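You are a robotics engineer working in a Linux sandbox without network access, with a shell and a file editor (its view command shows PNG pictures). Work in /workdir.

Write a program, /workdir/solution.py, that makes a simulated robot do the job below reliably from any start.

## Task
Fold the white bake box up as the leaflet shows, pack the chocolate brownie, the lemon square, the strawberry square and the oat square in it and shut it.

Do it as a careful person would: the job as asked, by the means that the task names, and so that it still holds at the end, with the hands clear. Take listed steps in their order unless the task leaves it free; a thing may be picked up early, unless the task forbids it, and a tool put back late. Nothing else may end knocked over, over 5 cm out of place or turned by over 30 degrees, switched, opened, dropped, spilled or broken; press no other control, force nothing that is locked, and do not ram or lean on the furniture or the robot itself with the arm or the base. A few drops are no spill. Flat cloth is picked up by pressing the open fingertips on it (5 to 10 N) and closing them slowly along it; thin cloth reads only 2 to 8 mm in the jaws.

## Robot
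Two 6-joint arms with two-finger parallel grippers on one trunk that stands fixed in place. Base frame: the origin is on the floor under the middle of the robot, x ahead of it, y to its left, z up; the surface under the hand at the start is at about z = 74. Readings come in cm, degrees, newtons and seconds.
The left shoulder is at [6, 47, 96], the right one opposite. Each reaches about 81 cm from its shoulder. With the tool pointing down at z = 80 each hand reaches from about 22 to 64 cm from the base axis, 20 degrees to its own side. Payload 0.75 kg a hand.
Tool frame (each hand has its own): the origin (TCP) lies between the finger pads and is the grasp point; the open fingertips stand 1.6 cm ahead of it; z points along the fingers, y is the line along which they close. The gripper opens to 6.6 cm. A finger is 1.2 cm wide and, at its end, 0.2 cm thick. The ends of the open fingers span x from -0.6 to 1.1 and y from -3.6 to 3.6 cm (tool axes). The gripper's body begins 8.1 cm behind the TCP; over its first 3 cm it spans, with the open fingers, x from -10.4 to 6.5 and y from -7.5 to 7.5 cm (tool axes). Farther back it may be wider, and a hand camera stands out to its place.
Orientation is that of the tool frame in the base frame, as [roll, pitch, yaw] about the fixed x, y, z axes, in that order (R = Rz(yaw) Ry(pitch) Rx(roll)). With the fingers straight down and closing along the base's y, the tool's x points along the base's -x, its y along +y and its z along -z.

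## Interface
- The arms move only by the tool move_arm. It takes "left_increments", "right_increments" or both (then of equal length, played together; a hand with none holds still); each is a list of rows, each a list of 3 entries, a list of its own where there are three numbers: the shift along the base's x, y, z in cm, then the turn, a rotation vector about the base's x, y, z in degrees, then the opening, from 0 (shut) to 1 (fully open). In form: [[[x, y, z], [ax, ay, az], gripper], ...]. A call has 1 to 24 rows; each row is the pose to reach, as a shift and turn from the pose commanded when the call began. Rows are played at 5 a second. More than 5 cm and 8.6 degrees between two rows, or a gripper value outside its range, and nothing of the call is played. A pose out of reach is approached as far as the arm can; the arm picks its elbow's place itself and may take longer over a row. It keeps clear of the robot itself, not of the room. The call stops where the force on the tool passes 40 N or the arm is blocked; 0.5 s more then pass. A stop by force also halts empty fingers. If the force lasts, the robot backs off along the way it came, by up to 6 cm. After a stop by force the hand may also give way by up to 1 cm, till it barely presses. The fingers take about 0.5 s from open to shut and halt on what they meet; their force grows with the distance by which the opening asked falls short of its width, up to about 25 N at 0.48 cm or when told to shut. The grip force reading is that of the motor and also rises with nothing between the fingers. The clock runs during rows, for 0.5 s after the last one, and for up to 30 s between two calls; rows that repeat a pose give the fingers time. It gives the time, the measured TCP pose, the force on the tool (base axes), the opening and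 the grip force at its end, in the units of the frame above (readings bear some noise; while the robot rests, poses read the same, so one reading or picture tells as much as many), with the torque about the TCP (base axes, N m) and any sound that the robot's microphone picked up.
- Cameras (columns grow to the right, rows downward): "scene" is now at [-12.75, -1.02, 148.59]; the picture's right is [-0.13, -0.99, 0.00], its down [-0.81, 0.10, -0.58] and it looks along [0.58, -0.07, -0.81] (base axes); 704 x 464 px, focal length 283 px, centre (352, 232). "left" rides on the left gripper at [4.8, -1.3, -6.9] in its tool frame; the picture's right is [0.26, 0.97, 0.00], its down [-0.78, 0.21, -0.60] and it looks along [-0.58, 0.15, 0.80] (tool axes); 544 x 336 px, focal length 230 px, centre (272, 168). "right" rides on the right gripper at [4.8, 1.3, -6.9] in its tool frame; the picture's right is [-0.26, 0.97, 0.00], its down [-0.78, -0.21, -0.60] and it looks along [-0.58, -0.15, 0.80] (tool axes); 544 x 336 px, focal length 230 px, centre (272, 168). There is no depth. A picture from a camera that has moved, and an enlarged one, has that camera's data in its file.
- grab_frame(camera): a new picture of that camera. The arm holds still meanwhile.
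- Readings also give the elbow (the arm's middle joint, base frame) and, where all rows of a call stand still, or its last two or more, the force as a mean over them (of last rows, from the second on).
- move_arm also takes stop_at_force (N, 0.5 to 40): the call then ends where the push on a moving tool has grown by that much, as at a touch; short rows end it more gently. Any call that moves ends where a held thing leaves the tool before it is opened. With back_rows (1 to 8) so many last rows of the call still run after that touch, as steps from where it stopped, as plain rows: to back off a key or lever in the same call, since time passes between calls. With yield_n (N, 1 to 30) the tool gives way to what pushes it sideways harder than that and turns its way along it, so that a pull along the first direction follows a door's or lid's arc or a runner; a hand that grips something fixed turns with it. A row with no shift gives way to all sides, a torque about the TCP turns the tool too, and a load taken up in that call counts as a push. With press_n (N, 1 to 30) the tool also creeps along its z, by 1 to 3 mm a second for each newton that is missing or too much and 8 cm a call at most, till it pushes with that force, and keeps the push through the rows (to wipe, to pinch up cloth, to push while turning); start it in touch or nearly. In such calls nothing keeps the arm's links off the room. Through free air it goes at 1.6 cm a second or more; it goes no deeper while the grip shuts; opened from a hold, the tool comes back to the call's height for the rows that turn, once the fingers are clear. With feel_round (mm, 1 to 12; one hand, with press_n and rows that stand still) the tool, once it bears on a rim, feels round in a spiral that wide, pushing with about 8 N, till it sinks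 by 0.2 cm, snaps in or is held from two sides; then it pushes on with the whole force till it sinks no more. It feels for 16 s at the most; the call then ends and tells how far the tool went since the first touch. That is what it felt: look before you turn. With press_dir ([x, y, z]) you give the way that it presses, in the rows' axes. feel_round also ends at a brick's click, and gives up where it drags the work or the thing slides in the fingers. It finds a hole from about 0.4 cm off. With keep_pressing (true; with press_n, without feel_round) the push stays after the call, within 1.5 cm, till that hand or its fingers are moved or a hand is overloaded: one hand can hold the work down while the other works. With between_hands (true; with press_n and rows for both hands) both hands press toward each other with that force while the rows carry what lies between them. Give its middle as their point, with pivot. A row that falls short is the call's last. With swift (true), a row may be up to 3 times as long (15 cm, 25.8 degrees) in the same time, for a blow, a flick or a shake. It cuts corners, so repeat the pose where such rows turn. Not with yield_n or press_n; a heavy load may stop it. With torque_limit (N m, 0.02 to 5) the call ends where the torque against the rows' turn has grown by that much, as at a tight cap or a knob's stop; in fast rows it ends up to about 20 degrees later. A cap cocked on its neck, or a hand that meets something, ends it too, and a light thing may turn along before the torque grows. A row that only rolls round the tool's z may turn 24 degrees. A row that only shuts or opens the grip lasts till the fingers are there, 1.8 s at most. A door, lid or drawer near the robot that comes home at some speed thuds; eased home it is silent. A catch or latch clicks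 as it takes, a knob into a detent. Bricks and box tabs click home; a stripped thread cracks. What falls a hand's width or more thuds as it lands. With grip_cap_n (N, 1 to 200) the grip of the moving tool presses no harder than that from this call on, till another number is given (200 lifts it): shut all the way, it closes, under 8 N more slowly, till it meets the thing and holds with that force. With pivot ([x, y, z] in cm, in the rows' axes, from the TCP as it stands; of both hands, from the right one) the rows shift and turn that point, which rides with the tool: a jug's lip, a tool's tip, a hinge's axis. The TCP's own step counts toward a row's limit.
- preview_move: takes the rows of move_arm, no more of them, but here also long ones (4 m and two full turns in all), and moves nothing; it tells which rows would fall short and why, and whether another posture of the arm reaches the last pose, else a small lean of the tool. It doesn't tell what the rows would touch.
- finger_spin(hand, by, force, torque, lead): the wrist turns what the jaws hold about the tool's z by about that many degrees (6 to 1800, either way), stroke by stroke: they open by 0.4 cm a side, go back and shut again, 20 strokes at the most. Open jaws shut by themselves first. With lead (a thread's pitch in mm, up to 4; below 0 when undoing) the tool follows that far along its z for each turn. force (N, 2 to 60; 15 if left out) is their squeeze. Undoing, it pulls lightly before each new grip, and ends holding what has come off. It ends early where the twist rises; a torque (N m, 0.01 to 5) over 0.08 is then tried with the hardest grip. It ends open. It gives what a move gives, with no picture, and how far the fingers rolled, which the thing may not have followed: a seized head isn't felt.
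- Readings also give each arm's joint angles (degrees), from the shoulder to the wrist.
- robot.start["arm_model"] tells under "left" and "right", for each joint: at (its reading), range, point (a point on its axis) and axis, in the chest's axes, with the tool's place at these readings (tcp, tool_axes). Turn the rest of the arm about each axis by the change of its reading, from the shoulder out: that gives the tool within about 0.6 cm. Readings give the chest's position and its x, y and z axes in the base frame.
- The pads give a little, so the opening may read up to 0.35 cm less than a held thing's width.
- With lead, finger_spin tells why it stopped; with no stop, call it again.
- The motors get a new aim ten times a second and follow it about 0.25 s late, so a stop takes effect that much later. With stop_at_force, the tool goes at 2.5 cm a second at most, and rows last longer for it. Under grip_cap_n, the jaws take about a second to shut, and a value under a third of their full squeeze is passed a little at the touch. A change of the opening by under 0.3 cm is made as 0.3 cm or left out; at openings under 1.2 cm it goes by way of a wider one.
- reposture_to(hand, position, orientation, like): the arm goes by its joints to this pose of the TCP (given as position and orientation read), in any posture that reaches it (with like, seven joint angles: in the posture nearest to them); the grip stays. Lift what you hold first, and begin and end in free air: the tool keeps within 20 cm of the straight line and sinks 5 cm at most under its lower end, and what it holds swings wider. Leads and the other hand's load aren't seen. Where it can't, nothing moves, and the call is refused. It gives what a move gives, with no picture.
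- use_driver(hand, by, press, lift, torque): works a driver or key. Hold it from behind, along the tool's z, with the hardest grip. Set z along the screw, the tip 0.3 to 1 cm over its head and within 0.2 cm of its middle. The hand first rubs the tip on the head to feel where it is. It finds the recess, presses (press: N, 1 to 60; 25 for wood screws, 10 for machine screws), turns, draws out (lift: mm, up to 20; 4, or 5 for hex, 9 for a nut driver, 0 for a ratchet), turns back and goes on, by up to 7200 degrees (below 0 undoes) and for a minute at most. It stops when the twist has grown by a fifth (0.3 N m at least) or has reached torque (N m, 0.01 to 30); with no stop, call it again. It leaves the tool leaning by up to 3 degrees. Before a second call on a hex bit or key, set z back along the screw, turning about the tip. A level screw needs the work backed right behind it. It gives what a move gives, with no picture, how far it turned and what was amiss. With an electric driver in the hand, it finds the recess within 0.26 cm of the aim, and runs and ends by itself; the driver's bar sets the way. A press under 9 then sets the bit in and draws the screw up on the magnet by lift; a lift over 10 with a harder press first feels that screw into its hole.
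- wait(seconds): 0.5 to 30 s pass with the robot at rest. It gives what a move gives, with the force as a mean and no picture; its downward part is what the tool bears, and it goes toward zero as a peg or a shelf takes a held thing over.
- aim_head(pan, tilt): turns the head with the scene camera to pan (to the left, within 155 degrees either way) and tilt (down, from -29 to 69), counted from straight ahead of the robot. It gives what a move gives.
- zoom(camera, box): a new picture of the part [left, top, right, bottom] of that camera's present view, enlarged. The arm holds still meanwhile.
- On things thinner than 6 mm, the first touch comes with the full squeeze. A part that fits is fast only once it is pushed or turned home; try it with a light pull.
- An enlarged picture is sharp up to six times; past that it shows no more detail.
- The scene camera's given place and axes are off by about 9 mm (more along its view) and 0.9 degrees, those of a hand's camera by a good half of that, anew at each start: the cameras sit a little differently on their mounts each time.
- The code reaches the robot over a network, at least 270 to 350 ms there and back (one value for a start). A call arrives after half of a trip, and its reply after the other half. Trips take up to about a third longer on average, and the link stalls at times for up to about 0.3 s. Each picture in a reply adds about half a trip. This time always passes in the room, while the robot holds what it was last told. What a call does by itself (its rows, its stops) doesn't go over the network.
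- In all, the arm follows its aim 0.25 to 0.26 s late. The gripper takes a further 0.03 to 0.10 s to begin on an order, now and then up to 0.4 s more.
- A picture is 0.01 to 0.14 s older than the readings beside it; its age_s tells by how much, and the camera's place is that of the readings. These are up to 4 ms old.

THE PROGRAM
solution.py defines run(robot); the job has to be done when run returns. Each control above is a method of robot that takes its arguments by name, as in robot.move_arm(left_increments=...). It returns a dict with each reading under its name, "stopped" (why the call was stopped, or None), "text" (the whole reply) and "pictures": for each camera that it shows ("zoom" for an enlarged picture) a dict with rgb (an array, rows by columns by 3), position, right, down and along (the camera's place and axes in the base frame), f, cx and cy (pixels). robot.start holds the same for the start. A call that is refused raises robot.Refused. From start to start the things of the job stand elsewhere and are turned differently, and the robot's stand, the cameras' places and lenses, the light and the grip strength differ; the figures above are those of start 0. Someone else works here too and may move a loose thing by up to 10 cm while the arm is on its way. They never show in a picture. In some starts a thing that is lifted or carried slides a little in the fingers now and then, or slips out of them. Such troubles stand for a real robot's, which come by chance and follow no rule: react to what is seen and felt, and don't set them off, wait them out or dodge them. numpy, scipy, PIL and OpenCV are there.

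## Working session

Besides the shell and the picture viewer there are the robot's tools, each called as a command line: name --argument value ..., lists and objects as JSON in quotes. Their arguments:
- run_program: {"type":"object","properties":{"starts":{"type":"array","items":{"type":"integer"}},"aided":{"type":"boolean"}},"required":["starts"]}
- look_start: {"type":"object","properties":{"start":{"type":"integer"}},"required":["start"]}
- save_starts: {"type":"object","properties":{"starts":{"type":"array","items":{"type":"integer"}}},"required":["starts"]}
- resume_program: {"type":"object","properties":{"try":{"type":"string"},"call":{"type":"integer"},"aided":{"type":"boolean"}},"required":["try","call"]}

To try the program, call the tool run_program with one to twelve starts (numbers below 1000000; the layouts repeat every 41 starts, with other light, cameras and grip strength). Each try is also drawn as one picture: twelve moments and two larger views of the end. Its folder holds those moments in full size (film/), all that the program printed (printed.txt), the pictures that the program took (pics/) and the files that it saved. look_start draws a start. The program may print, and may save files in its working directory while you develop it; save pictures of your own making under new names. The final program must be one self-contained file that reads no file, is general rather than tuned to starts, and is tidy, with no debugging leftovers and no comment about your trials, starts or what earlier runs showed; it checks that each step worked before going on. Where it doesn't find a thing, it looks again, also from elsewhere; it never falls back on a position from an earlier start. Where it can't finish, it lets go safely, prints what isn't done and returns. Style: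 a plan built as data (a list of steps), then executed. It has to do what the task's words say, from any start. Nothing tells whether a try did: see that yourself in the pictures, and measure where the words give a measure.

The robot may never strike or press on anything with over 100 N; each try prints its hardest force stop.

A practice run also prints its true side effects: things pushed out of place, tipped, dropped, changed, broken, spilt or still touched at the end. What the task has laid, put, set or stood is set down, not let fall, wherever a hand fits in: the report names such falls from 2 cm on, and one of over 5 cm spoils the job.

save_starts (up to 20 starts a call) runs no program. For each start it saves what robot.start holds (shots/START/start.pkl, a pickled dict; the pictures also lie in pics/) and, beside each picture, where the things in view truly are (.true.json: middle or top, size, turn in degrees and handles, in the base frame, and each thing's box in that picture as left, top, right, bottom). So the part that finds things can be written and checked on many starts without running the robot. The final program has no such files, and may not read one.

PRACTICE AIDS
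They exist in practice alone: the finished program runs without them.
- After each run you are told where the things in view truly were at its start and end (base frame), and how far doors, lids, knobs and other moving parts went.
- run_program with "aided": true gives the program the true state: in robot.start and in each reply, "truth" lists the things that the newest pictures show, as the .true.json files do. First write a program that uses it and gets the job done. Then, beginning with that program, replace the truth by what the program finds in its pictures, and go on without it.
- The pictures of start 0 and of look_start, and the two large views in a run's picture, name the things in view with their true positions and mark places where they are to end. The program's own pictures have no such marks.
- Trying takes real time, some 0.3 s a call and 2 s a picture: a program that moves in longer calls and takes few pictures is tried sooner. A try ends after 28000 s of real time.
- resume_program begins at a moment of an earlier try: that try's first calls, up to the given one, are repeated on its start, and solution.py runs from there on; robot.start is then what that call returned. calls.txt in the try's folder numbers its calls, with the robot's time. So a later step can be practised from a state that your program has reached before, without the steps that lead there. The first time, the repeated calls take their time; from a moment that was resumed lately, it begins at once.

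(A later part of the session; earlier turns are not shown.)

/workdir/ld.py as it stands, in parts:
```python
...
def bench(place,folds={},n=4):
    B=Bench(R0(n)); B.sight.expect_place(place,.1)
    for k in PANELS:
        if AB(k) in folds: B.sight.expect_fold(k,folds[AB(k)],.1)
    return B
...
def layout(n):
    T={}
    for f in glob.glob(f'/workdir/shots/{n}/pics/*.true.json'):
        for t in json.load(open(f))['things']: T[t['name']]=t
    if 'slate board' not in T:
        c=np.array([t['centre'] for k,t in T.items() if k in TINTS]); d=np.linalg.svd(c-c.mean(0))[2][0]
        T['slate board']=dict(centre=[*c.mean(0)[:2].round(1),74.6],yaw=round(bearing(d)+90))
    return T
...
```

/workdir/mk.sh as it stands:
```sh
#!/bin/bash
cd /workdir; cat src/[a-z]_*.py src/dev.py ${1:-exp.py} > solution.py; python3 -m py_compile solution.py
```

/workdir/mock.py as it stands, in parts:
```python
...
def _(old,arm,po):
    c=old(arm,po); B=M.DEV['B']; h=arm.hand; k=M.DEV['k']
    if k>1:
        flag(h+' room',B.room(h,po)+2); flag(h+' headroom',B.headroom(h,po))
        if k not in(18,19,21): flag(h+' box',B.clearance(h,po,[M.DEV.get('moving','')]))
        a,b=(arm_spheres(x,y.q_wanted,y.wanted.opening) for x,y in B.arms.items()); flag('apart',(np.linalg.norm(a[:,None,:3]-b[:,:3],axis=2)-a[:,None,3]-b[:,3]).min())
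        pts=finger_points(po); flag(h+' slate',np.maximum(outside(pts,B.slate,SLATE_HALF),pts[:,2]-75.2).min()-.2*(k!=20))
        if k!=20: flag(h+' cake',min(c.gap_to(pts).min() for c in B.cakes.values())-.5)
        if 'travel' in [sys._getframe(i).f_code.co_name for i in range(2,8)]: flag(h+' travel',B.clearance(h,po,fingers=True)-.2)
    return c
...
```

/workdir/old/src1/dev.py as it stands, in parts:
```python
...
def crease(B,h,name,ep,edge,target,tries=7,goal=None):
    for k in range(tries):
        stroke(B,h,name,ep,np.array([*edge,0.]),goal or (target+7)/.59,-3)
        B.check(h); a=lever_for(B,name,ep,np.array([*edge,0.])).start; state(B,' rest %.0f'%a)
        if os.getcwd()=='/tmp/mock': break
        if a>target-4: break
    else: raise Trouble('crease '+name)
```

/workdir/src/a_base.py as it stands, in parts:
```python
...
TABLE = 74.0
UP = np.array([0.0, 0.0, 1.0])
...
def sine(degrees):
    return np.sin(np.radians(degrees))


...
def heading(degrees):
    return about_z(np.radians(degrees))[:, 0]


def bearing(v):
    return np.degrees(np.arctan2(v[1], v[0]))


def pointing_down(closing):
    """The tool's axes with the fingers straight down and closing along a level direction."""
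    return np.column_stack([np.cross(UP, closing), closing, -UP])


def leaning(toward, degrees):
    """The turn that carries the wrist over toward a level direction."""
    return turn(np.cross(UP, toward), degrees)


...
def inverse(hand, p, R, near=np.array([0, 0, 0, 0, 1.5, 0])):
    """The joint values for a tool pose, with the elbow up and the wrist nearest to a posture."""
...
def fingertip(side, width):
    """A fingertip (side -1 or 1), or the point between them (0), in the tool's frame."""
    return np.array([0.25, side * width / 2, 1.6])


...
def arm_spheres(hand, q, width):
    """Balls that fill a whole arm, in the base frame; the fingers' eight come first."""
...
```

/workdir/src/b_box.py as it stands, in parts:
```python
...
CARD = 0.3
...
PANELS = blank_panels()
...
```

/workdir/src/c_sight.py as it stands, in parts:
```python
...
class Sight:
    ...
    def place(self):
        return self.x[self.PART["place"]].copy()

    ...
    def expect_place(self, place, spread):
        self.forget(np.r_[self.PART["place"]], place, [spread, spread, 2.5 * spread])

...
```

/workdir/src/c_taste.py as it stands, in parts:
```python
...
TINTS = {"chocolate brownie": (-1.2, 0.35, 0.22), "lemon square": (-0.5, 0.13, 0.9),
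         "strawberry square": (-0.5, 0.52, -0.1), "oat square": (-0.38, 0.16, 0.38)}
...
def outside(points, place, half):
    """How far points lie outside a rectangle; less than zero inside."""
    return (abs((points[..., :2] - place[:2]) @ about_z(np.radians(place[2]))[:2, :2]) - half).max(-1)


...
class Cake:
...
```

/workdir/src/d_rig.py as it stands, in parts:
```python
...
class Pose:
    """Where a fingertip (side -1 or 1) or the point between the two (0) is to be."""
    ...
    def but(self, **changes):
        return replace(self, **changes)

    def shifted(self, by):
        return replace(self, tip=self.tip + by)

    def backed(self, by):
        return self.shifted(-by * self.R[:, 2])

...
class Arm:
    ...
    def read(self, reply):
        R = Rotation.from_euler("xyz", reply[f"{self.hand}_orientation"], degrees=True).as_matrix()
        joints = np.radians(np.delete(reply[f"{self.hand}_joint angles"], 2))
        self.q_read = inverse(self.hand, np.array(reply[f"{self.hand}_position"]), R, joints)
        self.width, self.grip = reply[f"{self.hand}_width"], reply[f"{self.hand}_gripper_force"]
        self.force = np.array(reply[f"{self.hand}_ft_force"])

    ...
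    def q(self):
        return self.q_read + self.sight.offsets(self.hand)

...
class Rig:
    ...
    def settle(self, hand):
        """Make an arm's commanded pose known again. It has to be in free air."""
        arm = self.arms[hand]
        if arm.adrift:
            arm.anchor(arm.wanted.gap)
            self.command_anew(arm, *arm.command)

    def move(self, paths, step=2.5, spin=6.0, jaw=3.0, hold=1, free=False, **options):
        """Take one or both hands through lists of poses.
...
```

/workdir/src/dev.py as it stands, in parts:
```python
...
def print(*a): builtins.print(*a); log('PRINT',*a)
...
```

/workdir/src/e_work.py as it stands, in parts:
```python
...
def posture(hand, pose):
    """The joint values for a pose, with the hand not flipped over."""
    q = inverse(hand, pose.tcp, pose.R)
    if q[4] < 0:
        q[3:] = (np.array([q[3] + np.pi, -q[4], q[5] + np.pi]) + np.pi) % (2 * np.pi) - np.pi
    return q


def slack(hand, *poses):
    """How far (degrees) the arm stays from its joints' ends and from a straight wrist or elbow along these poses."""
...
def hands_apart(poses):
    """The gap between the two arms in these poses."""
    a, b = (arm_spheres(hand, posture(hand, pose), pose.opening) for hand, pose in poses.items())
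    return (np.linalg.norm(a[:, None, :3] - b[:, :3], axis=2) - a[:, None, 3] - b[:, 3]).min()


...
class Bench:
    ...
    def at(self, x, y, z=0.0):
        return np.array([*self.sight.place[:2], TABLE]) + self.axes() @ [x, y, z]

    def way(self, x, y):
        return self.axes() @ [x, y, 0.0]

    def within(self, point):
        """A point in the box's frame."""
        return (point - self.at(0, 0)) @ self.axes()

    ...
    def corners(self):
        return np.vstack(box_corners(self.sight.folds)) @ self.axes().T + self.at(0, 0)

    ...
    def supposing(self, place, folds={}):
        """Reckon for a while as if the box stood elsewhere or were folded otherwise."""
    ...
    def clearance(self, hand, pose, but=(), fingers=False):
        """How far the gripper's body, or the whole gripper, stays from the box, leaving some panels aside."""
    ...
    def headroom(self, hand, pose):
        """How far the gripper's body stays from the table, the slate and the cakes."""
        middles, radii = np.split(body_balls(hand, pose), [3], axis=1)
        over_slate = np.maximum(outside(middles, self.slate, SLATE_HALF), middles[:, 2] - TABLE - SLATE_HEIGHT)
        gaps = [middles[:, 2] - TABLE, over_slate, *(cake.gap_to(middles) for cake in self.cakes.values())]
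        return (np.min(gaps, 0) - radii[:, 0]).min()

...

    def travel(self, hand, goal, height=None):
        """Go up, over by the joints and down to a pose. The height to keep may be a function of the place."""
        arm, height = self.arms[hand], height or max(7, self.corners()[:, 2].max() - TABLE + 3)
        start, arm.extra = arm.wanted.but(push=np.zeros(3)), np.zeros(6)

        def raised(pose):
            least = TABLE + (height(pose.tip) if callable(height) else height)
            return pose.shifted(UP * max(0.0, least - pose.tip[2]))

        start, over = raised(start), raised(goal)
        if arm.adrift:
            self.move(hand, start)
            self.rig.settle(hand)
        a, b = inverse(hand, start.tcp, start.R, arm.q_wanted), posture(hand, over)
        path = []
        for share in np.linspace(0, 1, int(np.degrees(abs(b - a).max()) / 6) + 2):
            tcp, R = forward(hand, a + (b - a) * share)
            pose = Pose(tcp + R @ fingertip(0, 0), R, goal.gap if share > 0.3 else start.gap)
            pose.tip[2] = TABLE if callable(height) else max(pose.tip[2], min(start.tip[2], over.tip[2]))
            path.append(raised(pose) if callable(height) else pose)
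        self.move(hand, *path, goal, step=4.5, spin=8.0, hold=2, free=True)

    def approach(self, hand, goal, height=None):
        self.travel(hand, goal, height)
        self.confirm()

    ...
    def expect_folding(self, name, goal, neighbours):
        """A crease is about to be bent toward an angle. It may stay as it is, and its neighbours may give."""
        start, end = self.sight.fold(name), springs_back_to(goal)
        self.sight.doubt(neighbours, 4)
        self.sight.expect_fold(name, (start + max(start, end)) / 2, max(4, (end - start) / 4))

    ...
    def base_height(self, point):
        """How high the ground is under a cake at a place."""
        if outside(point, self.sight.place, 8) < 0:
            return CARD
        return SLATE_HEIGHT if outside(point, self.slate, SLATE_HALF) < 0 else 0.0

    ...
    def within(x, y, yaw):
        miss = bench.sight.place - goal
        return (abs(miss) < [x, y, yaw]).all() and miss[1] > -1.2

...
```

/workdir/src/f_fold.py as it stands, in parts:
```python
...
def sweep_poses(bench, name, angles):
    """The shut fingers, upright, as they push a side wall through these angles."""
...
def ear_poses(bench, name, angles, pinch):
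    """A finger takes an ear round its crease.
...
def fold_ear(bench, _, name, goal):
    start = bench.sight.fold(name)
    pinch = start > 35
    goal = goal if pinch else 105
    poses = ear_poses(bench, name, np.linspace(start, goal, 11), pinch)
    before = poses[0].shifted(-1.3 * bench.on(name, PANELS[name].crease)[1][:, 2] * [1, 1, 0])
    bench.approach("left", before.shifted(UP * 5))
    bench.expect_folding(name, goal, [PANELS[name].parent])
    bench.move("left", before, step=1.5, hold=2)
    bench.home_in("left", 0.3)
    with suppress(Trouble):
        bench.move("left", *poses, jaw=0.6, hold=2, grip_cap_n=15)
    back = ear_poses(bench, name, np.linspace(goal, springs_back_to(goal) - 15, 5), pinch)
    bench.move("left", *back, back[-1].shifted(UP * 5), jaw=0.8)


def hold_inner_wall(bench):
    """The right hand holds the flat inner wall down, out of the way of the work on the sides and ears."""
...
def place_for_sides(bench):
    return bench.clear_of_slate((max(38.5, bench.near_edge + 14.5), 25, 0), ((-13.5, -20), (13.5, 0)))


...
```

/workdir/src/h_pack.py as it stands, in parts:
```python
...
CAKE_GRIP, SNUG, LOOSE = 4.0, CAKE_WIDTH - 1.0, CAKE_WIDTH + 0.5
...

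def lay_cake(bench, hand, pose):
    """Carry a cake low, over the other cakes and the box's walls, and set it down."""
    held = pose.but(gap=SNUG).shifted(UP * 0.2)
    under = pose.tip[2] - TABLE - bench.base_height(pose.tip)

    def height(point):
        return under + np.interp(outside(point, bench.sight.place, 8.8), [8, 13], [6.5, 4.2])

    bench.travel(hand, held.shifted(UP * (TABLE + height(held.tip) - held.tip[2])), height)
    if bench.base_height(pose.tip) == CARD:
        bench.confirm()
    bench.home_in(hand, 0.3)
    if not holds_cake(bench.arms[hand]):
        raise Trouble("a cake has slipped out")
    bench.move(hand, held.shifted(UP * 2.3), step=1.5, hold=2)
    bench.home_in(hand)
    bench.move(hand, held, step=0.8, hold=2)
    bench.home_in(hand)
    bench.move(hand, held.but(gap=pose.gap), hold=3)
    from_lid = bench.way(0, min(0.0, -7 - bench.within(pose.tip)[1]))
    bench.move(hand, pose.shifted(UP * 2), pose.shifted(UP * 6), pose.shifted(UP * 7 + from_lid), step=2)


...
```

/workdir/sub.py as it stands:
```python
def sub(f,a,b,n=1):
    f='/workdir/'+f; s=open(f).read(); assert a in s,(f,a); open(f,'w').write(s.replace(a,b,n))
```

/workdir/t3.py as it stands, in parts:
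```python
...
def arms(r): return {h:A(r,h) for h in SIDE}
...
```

```bash
cd /workdir && cat > t17.py <<'E'
from ld import *
import sys
n=int(sys.argv[1]); T=layout(n)
B=bench((38.5,25,0),dict(ls=82,rs=82),n)
sl=T['slate board']; B.slate=np.array([*sl['centre'][:2],sl['yaw']]); B.cakes={k:Cake(np.array(T[k]['centre']),T[k]['yaw'],.8) for k in TINTS}
B.near_edge={3:29.5}.get(n,17)
B.sight.expect_place(place_for_sides(B),.1); print(B.slate,B.sight.place)
got=[]
B.hold_down=lambda h,p,f:got.append(p)
with B.supposing(B.sight.place,{"left side":40,"right side":40}): hold_inner_wall(B)
p=got[0]; print('lean',np.degrees(np.arccos(-p.R[2,2])),'toward',bearing(-p.R[:,2]),'x',p.R[:,0],'headroom',B.headroom('right',p),'slack',slack('right',p),'clear',B.clearance('right',p))
for name in ('left front ear','right front ear'):
  for pinch,ang in ((False,[0,20,45,70,90,105]),(True,[40,55,70,90,120,162])):
    print(name,pinch,[round(hands_apart({'right':p,'left':w}),1) for w in ear_poses(B,name,ang,pinch)], 'up',[round(hands_apart({'right':p,'left':w.shifted(UP*5)}),1) for w in ear_poses(B,name,ang,pinch)])
w=ear_poses(B,'left front ear',[45],True)[0]
a,b=(arm_spheres(h,posture(h,q),q.opening) for h,q in (('right',p),('left',w)))
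d=np.linalg.norm(a[:,None,:3]-b[:,:3],axis=2)-a[:,None,3]-b[:,3]; i,j=np.unravel_index(d.argmin(),d.shape); print(i,j,B.within(a[i,:3]),a[i,3],B.within(b[j,:3]),b[j,3])
E
python3 t17.py 1; python3 t17.py 0; python3 t17.py 4
```

```text
[ 36.6 -13.3 -19. ] [38.5 25.   0. ]
lean 41.999999999958 toward -105.00000000000001 x [-0.19 -0.72 -0.67] headroom 0.485577637573988 slack 2.6758342220102516 clear 3.4089376350546168
left front ear False [np.float64(1.0), np.float64(0.7), np.float64(0.4), np.float64(0.4), np.float64(0.8), np.float64(1.1)] up [np.float64(-0.9), np.float64(-1.6), np.float64(-2.1), np.float64(-1.9), np.float64(-1.2), np.float64(-0.7)]
left front ear True [np.float64(1.1), np.float64(1.5), np.float64(2.2), np.float64(2.6), np.float64(3.6), np.float64(5.9)] up [np.float64(2.2), np.float64(2.1), np.float64(2.0), np.float64(2.1), np.float64(3.1), np.float64(5.4)]
right front ear False [np.float64(1.3), np.float64(1.3), np.float64(1.2), np.float64(1.4), np.float64(2.1), np.float64(2.3)] up [np.float64(1.1), np.float64(1.0), np.float64(1.1), np.float64(0.7), np.float64(0.8), np.float64(0.9)]
right front ear True [np.float64(1.9), np.float64(2.0), np.float64(2.5), np.float64(3.7), np.float64(5.6), np.float64(7.9)] up [np.float64(2.7), np.float64(2.9), np.float64(3.3), np.float64(4.2), np.float64(5.9), np.float64(8.0)]
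12 20 [ -7.14 -22.09   9.34] 2.5 [ -7.69 -17.13  11.51] 1.8
[ 43.8 -15.3  68. ] [38.5 25.   0. ]
lean 41.999999999958 toward -90.0 x [ 0.   -0.74 -0.67] headroom 2.411411412914288 slack 14.523854272651668 clear 3.6763690791907706
left front ear False [np.float64(1.3), np.float64(1.1), np.float64(0.7), np.float64(0.6), np.float64(0.9), np.float64(1.2)] up [np.float64(-0.4), np.float64(-1.1), np.float64(-1.6), np.float64(-1.6), np.float64(-1.0), np.float64(-0.6)]
left front ear True [np.float64(1.7), np.float64(1.8), np.float64(2.4), np.float64(3.1), np.float64(4.0), np.float64(6.3)] up [np.float64(2.5), np.float64(2.7), np.float64(2.5), np.float64(2.6), np.float64(3.6), np.float64(5.8)]
right front ear False [np.float64(1.3), np.float64(1.1), np.float64(0.9), np.float64(1.3), np.float64(2.0), np.float64(2.1)] up [np.float64(1.0), np.float64(1.1), np.float64(0.6), np.float64(0.2), np.float64(0.5), np.float64(0.6)]
right front ear True [np.float64(1.7), np.float64(1.8), np.float64(2.4), np.float64(3.6), np.float64(5.5), np.float64(7.9)] up [np.float64(2.5), np.float64(2.7), np.float64(3.1), np.float64(4.0), np.float64(5.5), np.float64(7.6)]
18 8 [ -0.   -18.48  15.15] 3.2 [ -3.59 -12.13  13.91] 2.5
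[  55.6  -27.3 -175. ] [38.5 25.   0. ]
lean 41.999999999958 toward -90.0 x [-0.    0.74  0.67] headroom 1.1813438534610894 slack 14.620188440749564 clear 3.635696855467166
left front ear False [np.float64(1.8), np.float64(1.7), np.float64(1.0), np.float64(0.8), np.float64(1.2), np.float64(1.5)] up [np.float64(3.3), np.float64(3.2), np.float64(3.2), np.float64(3.1), np.float64(3.5), np.float64(3.7)]
left front ear True [np.float64(3.3), np.float64(3.4), np.float64(3.9), np.float64(4.8), np.float64(6.0), np.float64(8.2)] up [np.float64(6.1), np.float64(6.2), np.float64(6.3), np.float64(7.1), np.float64(7.8), np.float64(9.6)]
right front ear False [np.float64(2.2), np.float64(1.7), np.float64(1.0), np.float64(0.8), np.float64(1.2), np.float64(1.5)] up [np.float64(2.8), np.float64(3.0), np.float64(3.2), np.float64(3.1), np.float64(3.5), np.float64(3.7)]
right front ear True [np.float64(3.4), np.float64(3.8), np.float64(4.2), np.float64(5.2), np.float64(6.0), np.float64(8.2)] up [np.float64(4.8), np.float64(4.6), np.float64(4.9), np.float64(6.0), np.float64(7.8), np.float64(9.6)]
13 20 [ -4.6  -21.15   6.02] 2.4 [ -7.69 -17.13  11.51] 1.8
```

```bash
cd /workdir && cat > t17.py <<'E'
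from ld import *
import sys
for n in map(int,sys.argv[1:]):
  T=layout(n)
  B=bench((38.5,25,0),dict(ls=82,rs=82),n)
  sl=T['slate board']; B.slate=np.array([*sl['centre'][:2],sl['yaw']]); B.cakes={k:Cake(np.array(T[k]['centre']),T[k]['yaw'],.8) for k in TINTS}
  B.near_edge={3:29.5}.get(n,17)
  for dy in (0,3):
    B.sight.expect_place(place_for_sides(B)+[0,dy,0],.1); print(n,B.slate,B.sight.place)
    working=sweep_poses(B,'right side',[60,160])
    for name in ("left front ear", "right front ear"):
        working += ear_poses(B, name, [0, 45, 90, 110], False) + ear_poses(B, name, [55, 90], True)
    working+=[w.shifted(UP*5) for w in working]
    res=[]
    for x,y in ((0,-16.3),(3,-16.3),(0,-17.3),(-2,-16.3)):
      spot=B.at(x,y); best=[]
      for lean in (15,25,35,42,48):
        for t in range(60,151,15):
          for s in(-1,1):
            toward=heading(-t); p=Pose(spot + UP * (CARD + 0.6 * sine(lean)), leaning(toward, lean) @ pointing_down(s * np.cross(UP, toward)))
            m=[slack('right',p)/3,B.clearance('right',p),3*B.headroom('right',p)-2]
            if min(m)>-1: best.append((min(*m,ha:=min(hands_apart({'right':p,'left':w}) for w in working)),lean,t,s,np.round([*m,ha],1)))
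      best.sort(key=lambda b:-b[0]); print('  ',x,y,*[('%.1f'%b[0],*b[1:]) for b in best[:2]])
E
python3 t17.py 0 1 & python3 t17.py 3 18 >/tmp/o2; wait; cat /tmp/o2
```

```text
0 [ 43.8 -15.3  68. ] [38.5 25.   0. ]
   0 -16.3 ('0.3', 35, 90, 1, array([4.5, 3.9, 2.9, 0.3])) ('0.2', 35, 105, 1, array([3.4, 3.5, 2.6, 0.2]))
   3 -16.3 ('-0.3', 48, 105, -1, array([ 1.1,  3. ,  2.3, -0.3])) ('-0.8', 48, 90, -1, array([ 3.8,  3.4,  2.3, -0.8]))
   0 -17.3 ('0.7', 48, 75, -1, array([3.5, 3.3, 2.3, 0.7])) ('0.4', 35, 75, 1, array([3.4, 3.9, 2.9, 0.4]))
   -2 -16.3 ('-0.6', 42, 60, 1, array([ 1.3,  3.3,  1.5, -0.6])) ('-1.0', 48, 60, -1, array([ 1.1,  2.9,  2.3, -1. ]))
0 [ 43.8 -15.3  68. ] [38.5 28.   0. ]
   0 -16.3 ('1.0', 42, 90, 1, array([3.3, 3.6, 1.5, 1. ])) ('0.3', 35, 90, 1, array([2.7, 3.9, 3.2, 0.3]))
   3 -16.3 ('-0.3', 48, 105, -1, array([ 1.2,  3. ,  2.3, -0.3])) ('-0.4', 42, 120, 1, array([-0.1,  3.3,  1.5, -0.4]))
   0 -17.3 ('0.9', 35, 90, 1, array([3.4, 4.2, 2.9, 0.9])) ('0.8', 42, 75, 1, array([1.8, 3.5, 1.5, 0.8]))
   -2 -16.3 ('-0.4', 42, 75, 1, array([ 2.2,  3.3,  1.5, -0.4])) ('-0.5', 42, 90, 1, array([ 4.1,  3.6, -0.5, -0.5]))
1 [ 36.6 -13.3 -19. ] [38.5 25.   0. ]
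   0 -16.3 ('-0.8', 25, 90, 1, array([ 3.3,  4.3,  3.4, -0.8])) ('-0.8', 42, 135, 1, array([ 0.6,  0.9, -0.7, -0.8]))
   3 -16.3 ('-1.2', 42, 120, -1, array([-0.9,  3.4, -0.5, -1.2])) ('-2.2', 42, 135, -1, array([ 0.8,  3.1, -0.5, -2.2]))
   0 -17.3 ('-0.2', 25, 105, 1, array([ 4.8,  3.6,  2.4, -0.2])) ('-0.3', 25, 90, 1, array([ 3.9,  4.5,  3.4, -0.3]))
   -2 -16.3 ('-1.1', 42, 135, 1, array([ 0.7,  0.3, -0.7, -1.1])) ('-1.6', 35, 120, 1, array([-0.3,  1.3,  0.7, -1.6]))
1 [ 36.6 -13.3 -19. ] [38.5 28.   0. ]
   0 -16.3 ('-0.8', 25, 90, 1, array([ 0.6,  4.3,  3.4, -0.8])) ('-0.8', 42, 135, 1, array([ 2.1,  0.9, -0.3, -0.8]))
   3 -16.3 ('-1.1', 48, 135, -1, array([ 0.5,  2.5,  1.7, -1.1])) ('-1.2', 42, 120, -1, array([ 0.8,  3.4,  1.6, -1.2]))
   0 -17.3 ('-0.2', 25, 105, 1, array([ 2.7,  3.6,  3.4, -0.2])) ('-0.3', 25, 90, 1, array([ 1.6,  4.5,  3.4, -0.3]))
   -2 -16.3 ('-1.1', 42, 135, 1, array([ 2.1,  0.3,  1.5, -1.1])) ('-1.5', 35, 105, 1, array([ 4. ,  2.6,  1.6, -1.5]))
3 [ 42.1 -10.5 -16. ] [44. 27.  0.]
   0 -16.3 ('-0.8', 42, 135, 1, array([ 2.2,  0.9, -0.7, -0.8])) ('-1.0', 35, 120, 1, array([ 0.8,  2. ,  0.7, -1. ]))
   3 -16.3 ('-2.2', 42, 135, -1, array([ 1.9,  3.1, -0.5, -2.2])) ('-2.5', 42, 150, 1, array([ 0.8,  3. , -0.7, -2.5]))
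   0 -17.3 ('-0.2', 35, 120, 1, array([ 1.3,  2.7,  0.5, -0.2])) ('-0.2', 25, 105, 1, array([-0. ,  3.6,  2.4, -0.2]))
   -2 -16.3 ('-0.9', 42, 120, 1, array([ 0. ,  1.4, -0.7, -0.9])) ('-1.1', 42, 135, 1, array([ 1.8,  0.3, -0.7, -1.1]))
3 [ 42.1 -10.5 -16. ] [44. 30.  0.]
   0 -16.3 ('-0.8', 42, 135, 1, array([ 1.1,  0.9, -0.7, -0.8])) ('-1.0', 35, 120, 1, array([-0.4,  2. ,  2.2, -1. ]))
   3 -16.3 ('-1.1', 48, 135, -1, array([ 0.3,  2.5, -0.4, -1.1])) ('-1.2', 42, 120, -1, array([-0.6,  3.4,  1.1, -1.2]))
   0 -17.3 ('-0.2', 35, 120, 1, array([-0. ,  2.7,  0.7, -0.2])) ('-0.7', 42, 135, 1, array([ 1.9,  1.4, -0.7, -0.3]))
   -2 -16.3 ('-0.9', 42, 120, 1, array([-0.9,  1.4, -0.7, -0.9])) ('-1.1', 42, 135, 1, array([ 2. ,  0.3, -0.7, -1.1]))
18 [ 41.  -17.4 178. ] [38.5 25.   0. ]
   0 -16.3 ('-0.8', 25, 90, 1, array([ 3.3,  4.3,  3.4, -0.8])) ('-0.8', 35, 105, 1, array([ 3.4,  3.5, -0.8,  0.2]))
   3 -16.3 ('-1.1', 48, 135, -1, array([-0.6,  2.5,  2.3, -1.1])) ('-1.2', 42, 120, -1, array([-0.9,  3.4,  1.6, -1.2]))
   0 -17.3 ('-0.2', 25, 105, 1, array([ 4.8,  3.6,  3.4, -0.2])) ('-0.3', 25, 90, 1, array([ 3.9,  4.5,  3.4, -0.3]))
   -2 -16.3 ('-1.1', 42, 135, 1, array([ 0.7,  0.3,  1.5, -1.1])) ('-1.5', 35, 105, 1, array([ 2.6,  2.6,  2.9, -1.5]))
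18 [ 41.  -17.4 178. ] [38.5 28.   0. ]
   0 -16.3 ('-0.0', 48, 75, -1, array([ 1.3,  3. ,  0.6, -0. ])) ('-0.5', 48, 90, -1, array([ 3.5,  3.4,  0.4, -0.5]))
   3 -16.3 ('-0.3', 48, 105, -1, array([ 1.2,  3. ,  2.3, -0.3])) ('-0.8', 48, 90, -1, array([ 2.2,  3.4,  0.7, -0.8]))
   0 -17.3 ('-0.2', 25, 105, 1, array([ 2.7,  3.6,  3.4, -0.2])) ('-0.3', 25, 90, 1, array([ 1.6,  4.5,  3.4, -0.3]))
   -2 -16.3 ('-1.1', 42, 135, 1, array([ 2.1,  0.3,  1.5, -1.1])) ('-1.2', 48, 75, -1, array([ 2.3,  3. ,  0.4, -1.2]))
```

```bash
cd /workdir && cat > /tmp/e.py <<'E'
from sub import sub
sub('src/e_work.py',"""            pose.tip[2] = TABLE if callable(height) else max(pose.tip[2], min(start.tip[2], over.tip[2]))
            path.append(raised(pose) if callable(height) else pose)
""","""            pose.tip[2] = max(pose.tip[2], min(start.tip[2], over.tip[2]))
            if callable(height):
                pose = raised(pose.but(tip=np.append((start.tip + (over.tip - start.tip) * share)[:2], TABLE)))
            path.append(pose)
""")
sub('src/e_work.py','''"""Go up, over by the joints and down to a pose. The height to keep may be a function of the place."""''','''"""Go up, over by the joints and down to a pose; in a straight line if the height is a function of the place."""''')
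sub('src/f_fold.py',"""    bench.approach("left", before.shifted(UP * 5))
    bench.expect_folding(name, goal, [PANELS[name].parent])""","""    clear = UP * 5 + bench.way(*np.sign(PANELS[name].crease[:2]) * [3, -2.5]) * (not pinch)
    bench.approach("left", before.shifted(clear))
    bench.expect_folding(name, goal, [PANELS[name].parent])""")
sub('src/f_fold.py',"back[-1].shifted(UP * 5), jaw=0.8)","back[-1].shifted(clear), jaw=0.8)")
E
PYTHONPATH=. python3 /tmp/e.py && ./mk.sh && (echo 0 1 3 18 9 4 | xargs -n1 -P2 sh -c 'python3 mock.py $0 2>&1 | tail -3 | grep -v "The box is folded" | cut -c1-330')
```

```text
0 38,25,0 35,14,10 40,15,0 35,6,0 | cR12:0.79 lR12:0.79 sR-1:0.78 oL20:0.41 | 20 left joint -2.3 lay_cake<lay[ 58.  72.  12. -11. 112. -35.]
1 38,25,0 38,27,0 31,14,10 40,15,0 31,15,0 | cR20:0.41 lR12:0.70 sL-36:0.33 oL12:0.79 | 
18 38,25,0 35,14,10 40,15,0 31,10,0 | cL12:0.56 lR20:0.46 sR12:0.79 oR-1:0.78 | 
3 44,27,0 44,30,0 36,16,10 43,17,0 38,18,0 | sL-36:0.34 oL12:0.79 cR12:0.79 cL12:0.79 lR12:0.79 lL12:0.79 | 10 left box -0.0 slide<bring
9 38,25,0 35,14,10 40,15,0 31,7,0 | cR20:0.41 lR12:0.74 sR1:0.90 oR-1:0.78 | 
4 38,25,0 35,14,10 40,15,0 31,4,0 | cR12:0.79 lR1:0.78 sR-1:0.94 oR-1:0.78 | 
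```

```bash
cd /workdir && cat > /tmp/e.py <<'E'
from sub import sub
s=open('src/e_work.py').read()
a=s.index("    def travel(self"); b=s.index("    def approach(self")
s=s[:a]+'''    def by_joints(self, hand, start, goal):
        """The poses on the way from one to another when all joints turn evenly."""
        a, b = inverse(hand, start.tcp, start.R, self.arms[hand].q_wanted), posture(hand, goal)
        return [Pose(tcp + R @ fingertip(0, 0), R, goal.gap)
                for tcp, R in map(partial(forward, hand), np.linspace(a, b, int(np.degrees(abs(b - a).max()) / 6) + 2))]

    def travel(self, hand, goal, height=None):
        """Go up to a height, over by the joints and down to a pose."""
        arm, level = self.arms[hand], TABLE + (height or max(7, self.corners()[:, 2].max() - TABLE + 3))
        start, over, arm.extra = arm.wanted.but(push=np.zeros(3)).above(level), goal.above(level), np.zeros(6)
        if arm.adrift:
            self.move(hand, start)
            self.rig.settle(hand)
        path = [pose.above(min(start.tip[2], over.tip[2])) for pose in self.by_joints(hand, start, over)]
        for pose in path[:int(0.3 * (len(path) - 1)) + 1]:
            pose.gap = start.gap
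        self.move(hand, *path, goal, step=4.5, spin=8.0, hold=2, free=True)

'''+s[b:]
open('src/e_work.py','w').write(s)
sub('src/d_rig.py','''    def backed(self, by):''','''    def above(self, level):
        return self.shifted(UP * max(0.0, level - self.tip[2]))

    def backed(self, by):''')
s=open('src/h_pack.py').read()
a=s.index("def lay_cake("); b=s.index("    if bench.base_height(pose.tip) == CARD")
s=s[:a]+'''def carry(bench, hand, goal):
    """Take a cake low over the other cakes and the box's walls, turning early or late as suits the arm."""
    start, under = bench.arms[hand].wanted, goal.tip[2] - bench.base_height(goal.tip)

    def raised(pose):
        return pose.above(under + np.interp(outside(pose.tip, bench.sight.place, 8.8), [8, 13], [6.3, 4.0]))

    if bench.arms[hand].adrift:
        bench.move(hand, raised(start))
        bench.rig.settle(hand)
    turns = bench.by_joints(hand, raised(start), raised(goal))
    paths = [[raised(pose.but(tip=start.tip + (goal.tip - start.tip) * share))
              for pose, share in zip(turns, np.linspace(0, 1, len(turns)) ** pace)] for pace in (1, 0.4, 2.5)]
    bench.move(hand, *max(paths, key=lambda path: min(5, slack(hand, *path))), step=4, hold=2)


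def lay_cake(bench, hand, pose):
    """Carry a cake to a place and set it down."""
    held = pose.but(gap=SNUG).shifted(UP * 0.2)
    carry(bench, hand, held)
'''+s[b:]
open('src/h_pack.py','w').write(s)
sub('mock.py',"if 'travel' in [sys._getframe(i).f_code.co_name for i in range(2,8)]:","if {'travel','carry'}&{sys._getframe(i).f_code.co_name for i in range(2,8)}:")
E
PYTHONPATH=. python3 /tmp/e.py && ./mk.sh && (echo 0 1 3 12 14 4 | xargs -n1 -P2 sh -c 'python3 mock.py $0 2>&1 | tail -3 | grep -v "The box is folded" | cut -c1-330')
```

```text
0 38,25,0 35,14,10 40,15,0 35,6,0 | cR12:0.79 lR12:0.79 sR-1:0.78 oL20:0.41 | 20 left joint -2.3 lay_cake<lay[ 58.  72.  12. -11. 112. -35.]
1 38,25,0 38,27,0 31,14,10 40,15,0 31,15,0 | cR20:0.41 lR12:0.70 sL-36:0.33 oL12:0.79 | 
12 38,25,0 35,14,10 40,15,0 35,4,0 | cR-1:0.94 lR-1:0.78 sR12:0.79 oR-31:0.28 | 20 right travel -0.0 carry<lay_cake
3 44,27,0 44,30,0 36,16,10 43,17,0 38,18,0 | sL-36:0.34 oL12:0.79 cR12:0.79 cL12:0.79 lR12:0.79 lL12:0.79 | 10 left box -0.0 slide<bring
14 38,25,0 33,17,20 40,15,0 31,16,0 | cR20:0.46 lL-36:0.33 sL12:0.79 oL1:0.85 | 
4 38,25,0 35,14,10 40,15,0 31,4,0 | cR12:0.79 lR1:0.78 sR-1:0.94 oR-1:0.78 | 
```

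```bash
cd /workdir && cat > /tmp/e.py <<'E'
from sub import sub
sub('src/h_pack.py','''    from_lid = bench.way(0, min(0.0, -7 - bench.within(pose.tip)[1]))
    bench.move(hand, pose.shifted(UP * 2), pose.shifted(UP * 6), pose.shifted(UP * 7 + from_lid), step=2)
''','''    bench.move(hand, pose.shifted(UP * 2), pose.shifted(UP * 6), clear_of_lid(bench, hand, pose.shifted(UP * 7)), step=2)
''')
sub('src/h_pack.py','''def lay_cake(''','''def clear_of_lid(bench, hand, pose):
    """The pose, moved toward the box's front so that the hand can rise past the open lid."""
    def merit(moved):
        rising = [moved.shifted(UP * height) for height in (0, 5, 10, 15)]
        return min(4, slack(hand, *rising), *(bench.clearance(hand, each, fingers=True) for each in rising))

    return max((pose.shifted(bench.way(0, -shift)) for shift in range(0, 11, 2)), key=merit)


def lay_cake(''')
sub('mock.py',"if k not in(18,19,21)","if k not in(18,19,21)")
E
PYTHONPATH=. python3 /tmp/e.py && ./mk.sh && (echo 0 1 3 12 14 4 | xargs -n1 -P2 sh -c 'python3 mock.py $0 2>&1 | tail -3 | grep -v "The box is folded" | cut -c1-330')
```

```text
0 38,25,0 35,14,10 40,15,0 35,6,0 | cR12:0.79 lR12:0.79 sR-1:0.78 oL20:0.41 | 
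1 38,25,0 38,27,0 31,14,10 40,15,0 31,15,0 | cR20:0.41 lR12:0.70 sL-36:0.33 oL12:0.79 | 
12 38,25,0 35,14,10 40,15,0 35,4,0 | cR-1:0.94 lR-1:0.78 sR12:0.79 oR-31:0.28 | 20 right travel -0.0 carry<lay_cake
3 44,27,0 44,30,0 36,16,10 43,17,0 38,18,0 | sL-36:0.34 oL12:0.79 cR12:0.79 cL12:0.79 lR12:0.79 lL12:0.79 | 10 left box -0.0 slide<bring
14 38,25,0 33,17,20 40,15,0 31,16,0 | cR20:0.46 lL-36:0.33 sL12:0.79 oL1:0.85 | 
4 38,25,0 35,14,10 40,15,0 31,4,0 | cR12:0.79 lR1:0.78 sR-1:0.94 oR-1:0.78 | 
```

```bash
cd /workdir && cat exp.py && ./mk.sh
```

```text
(no output)
```

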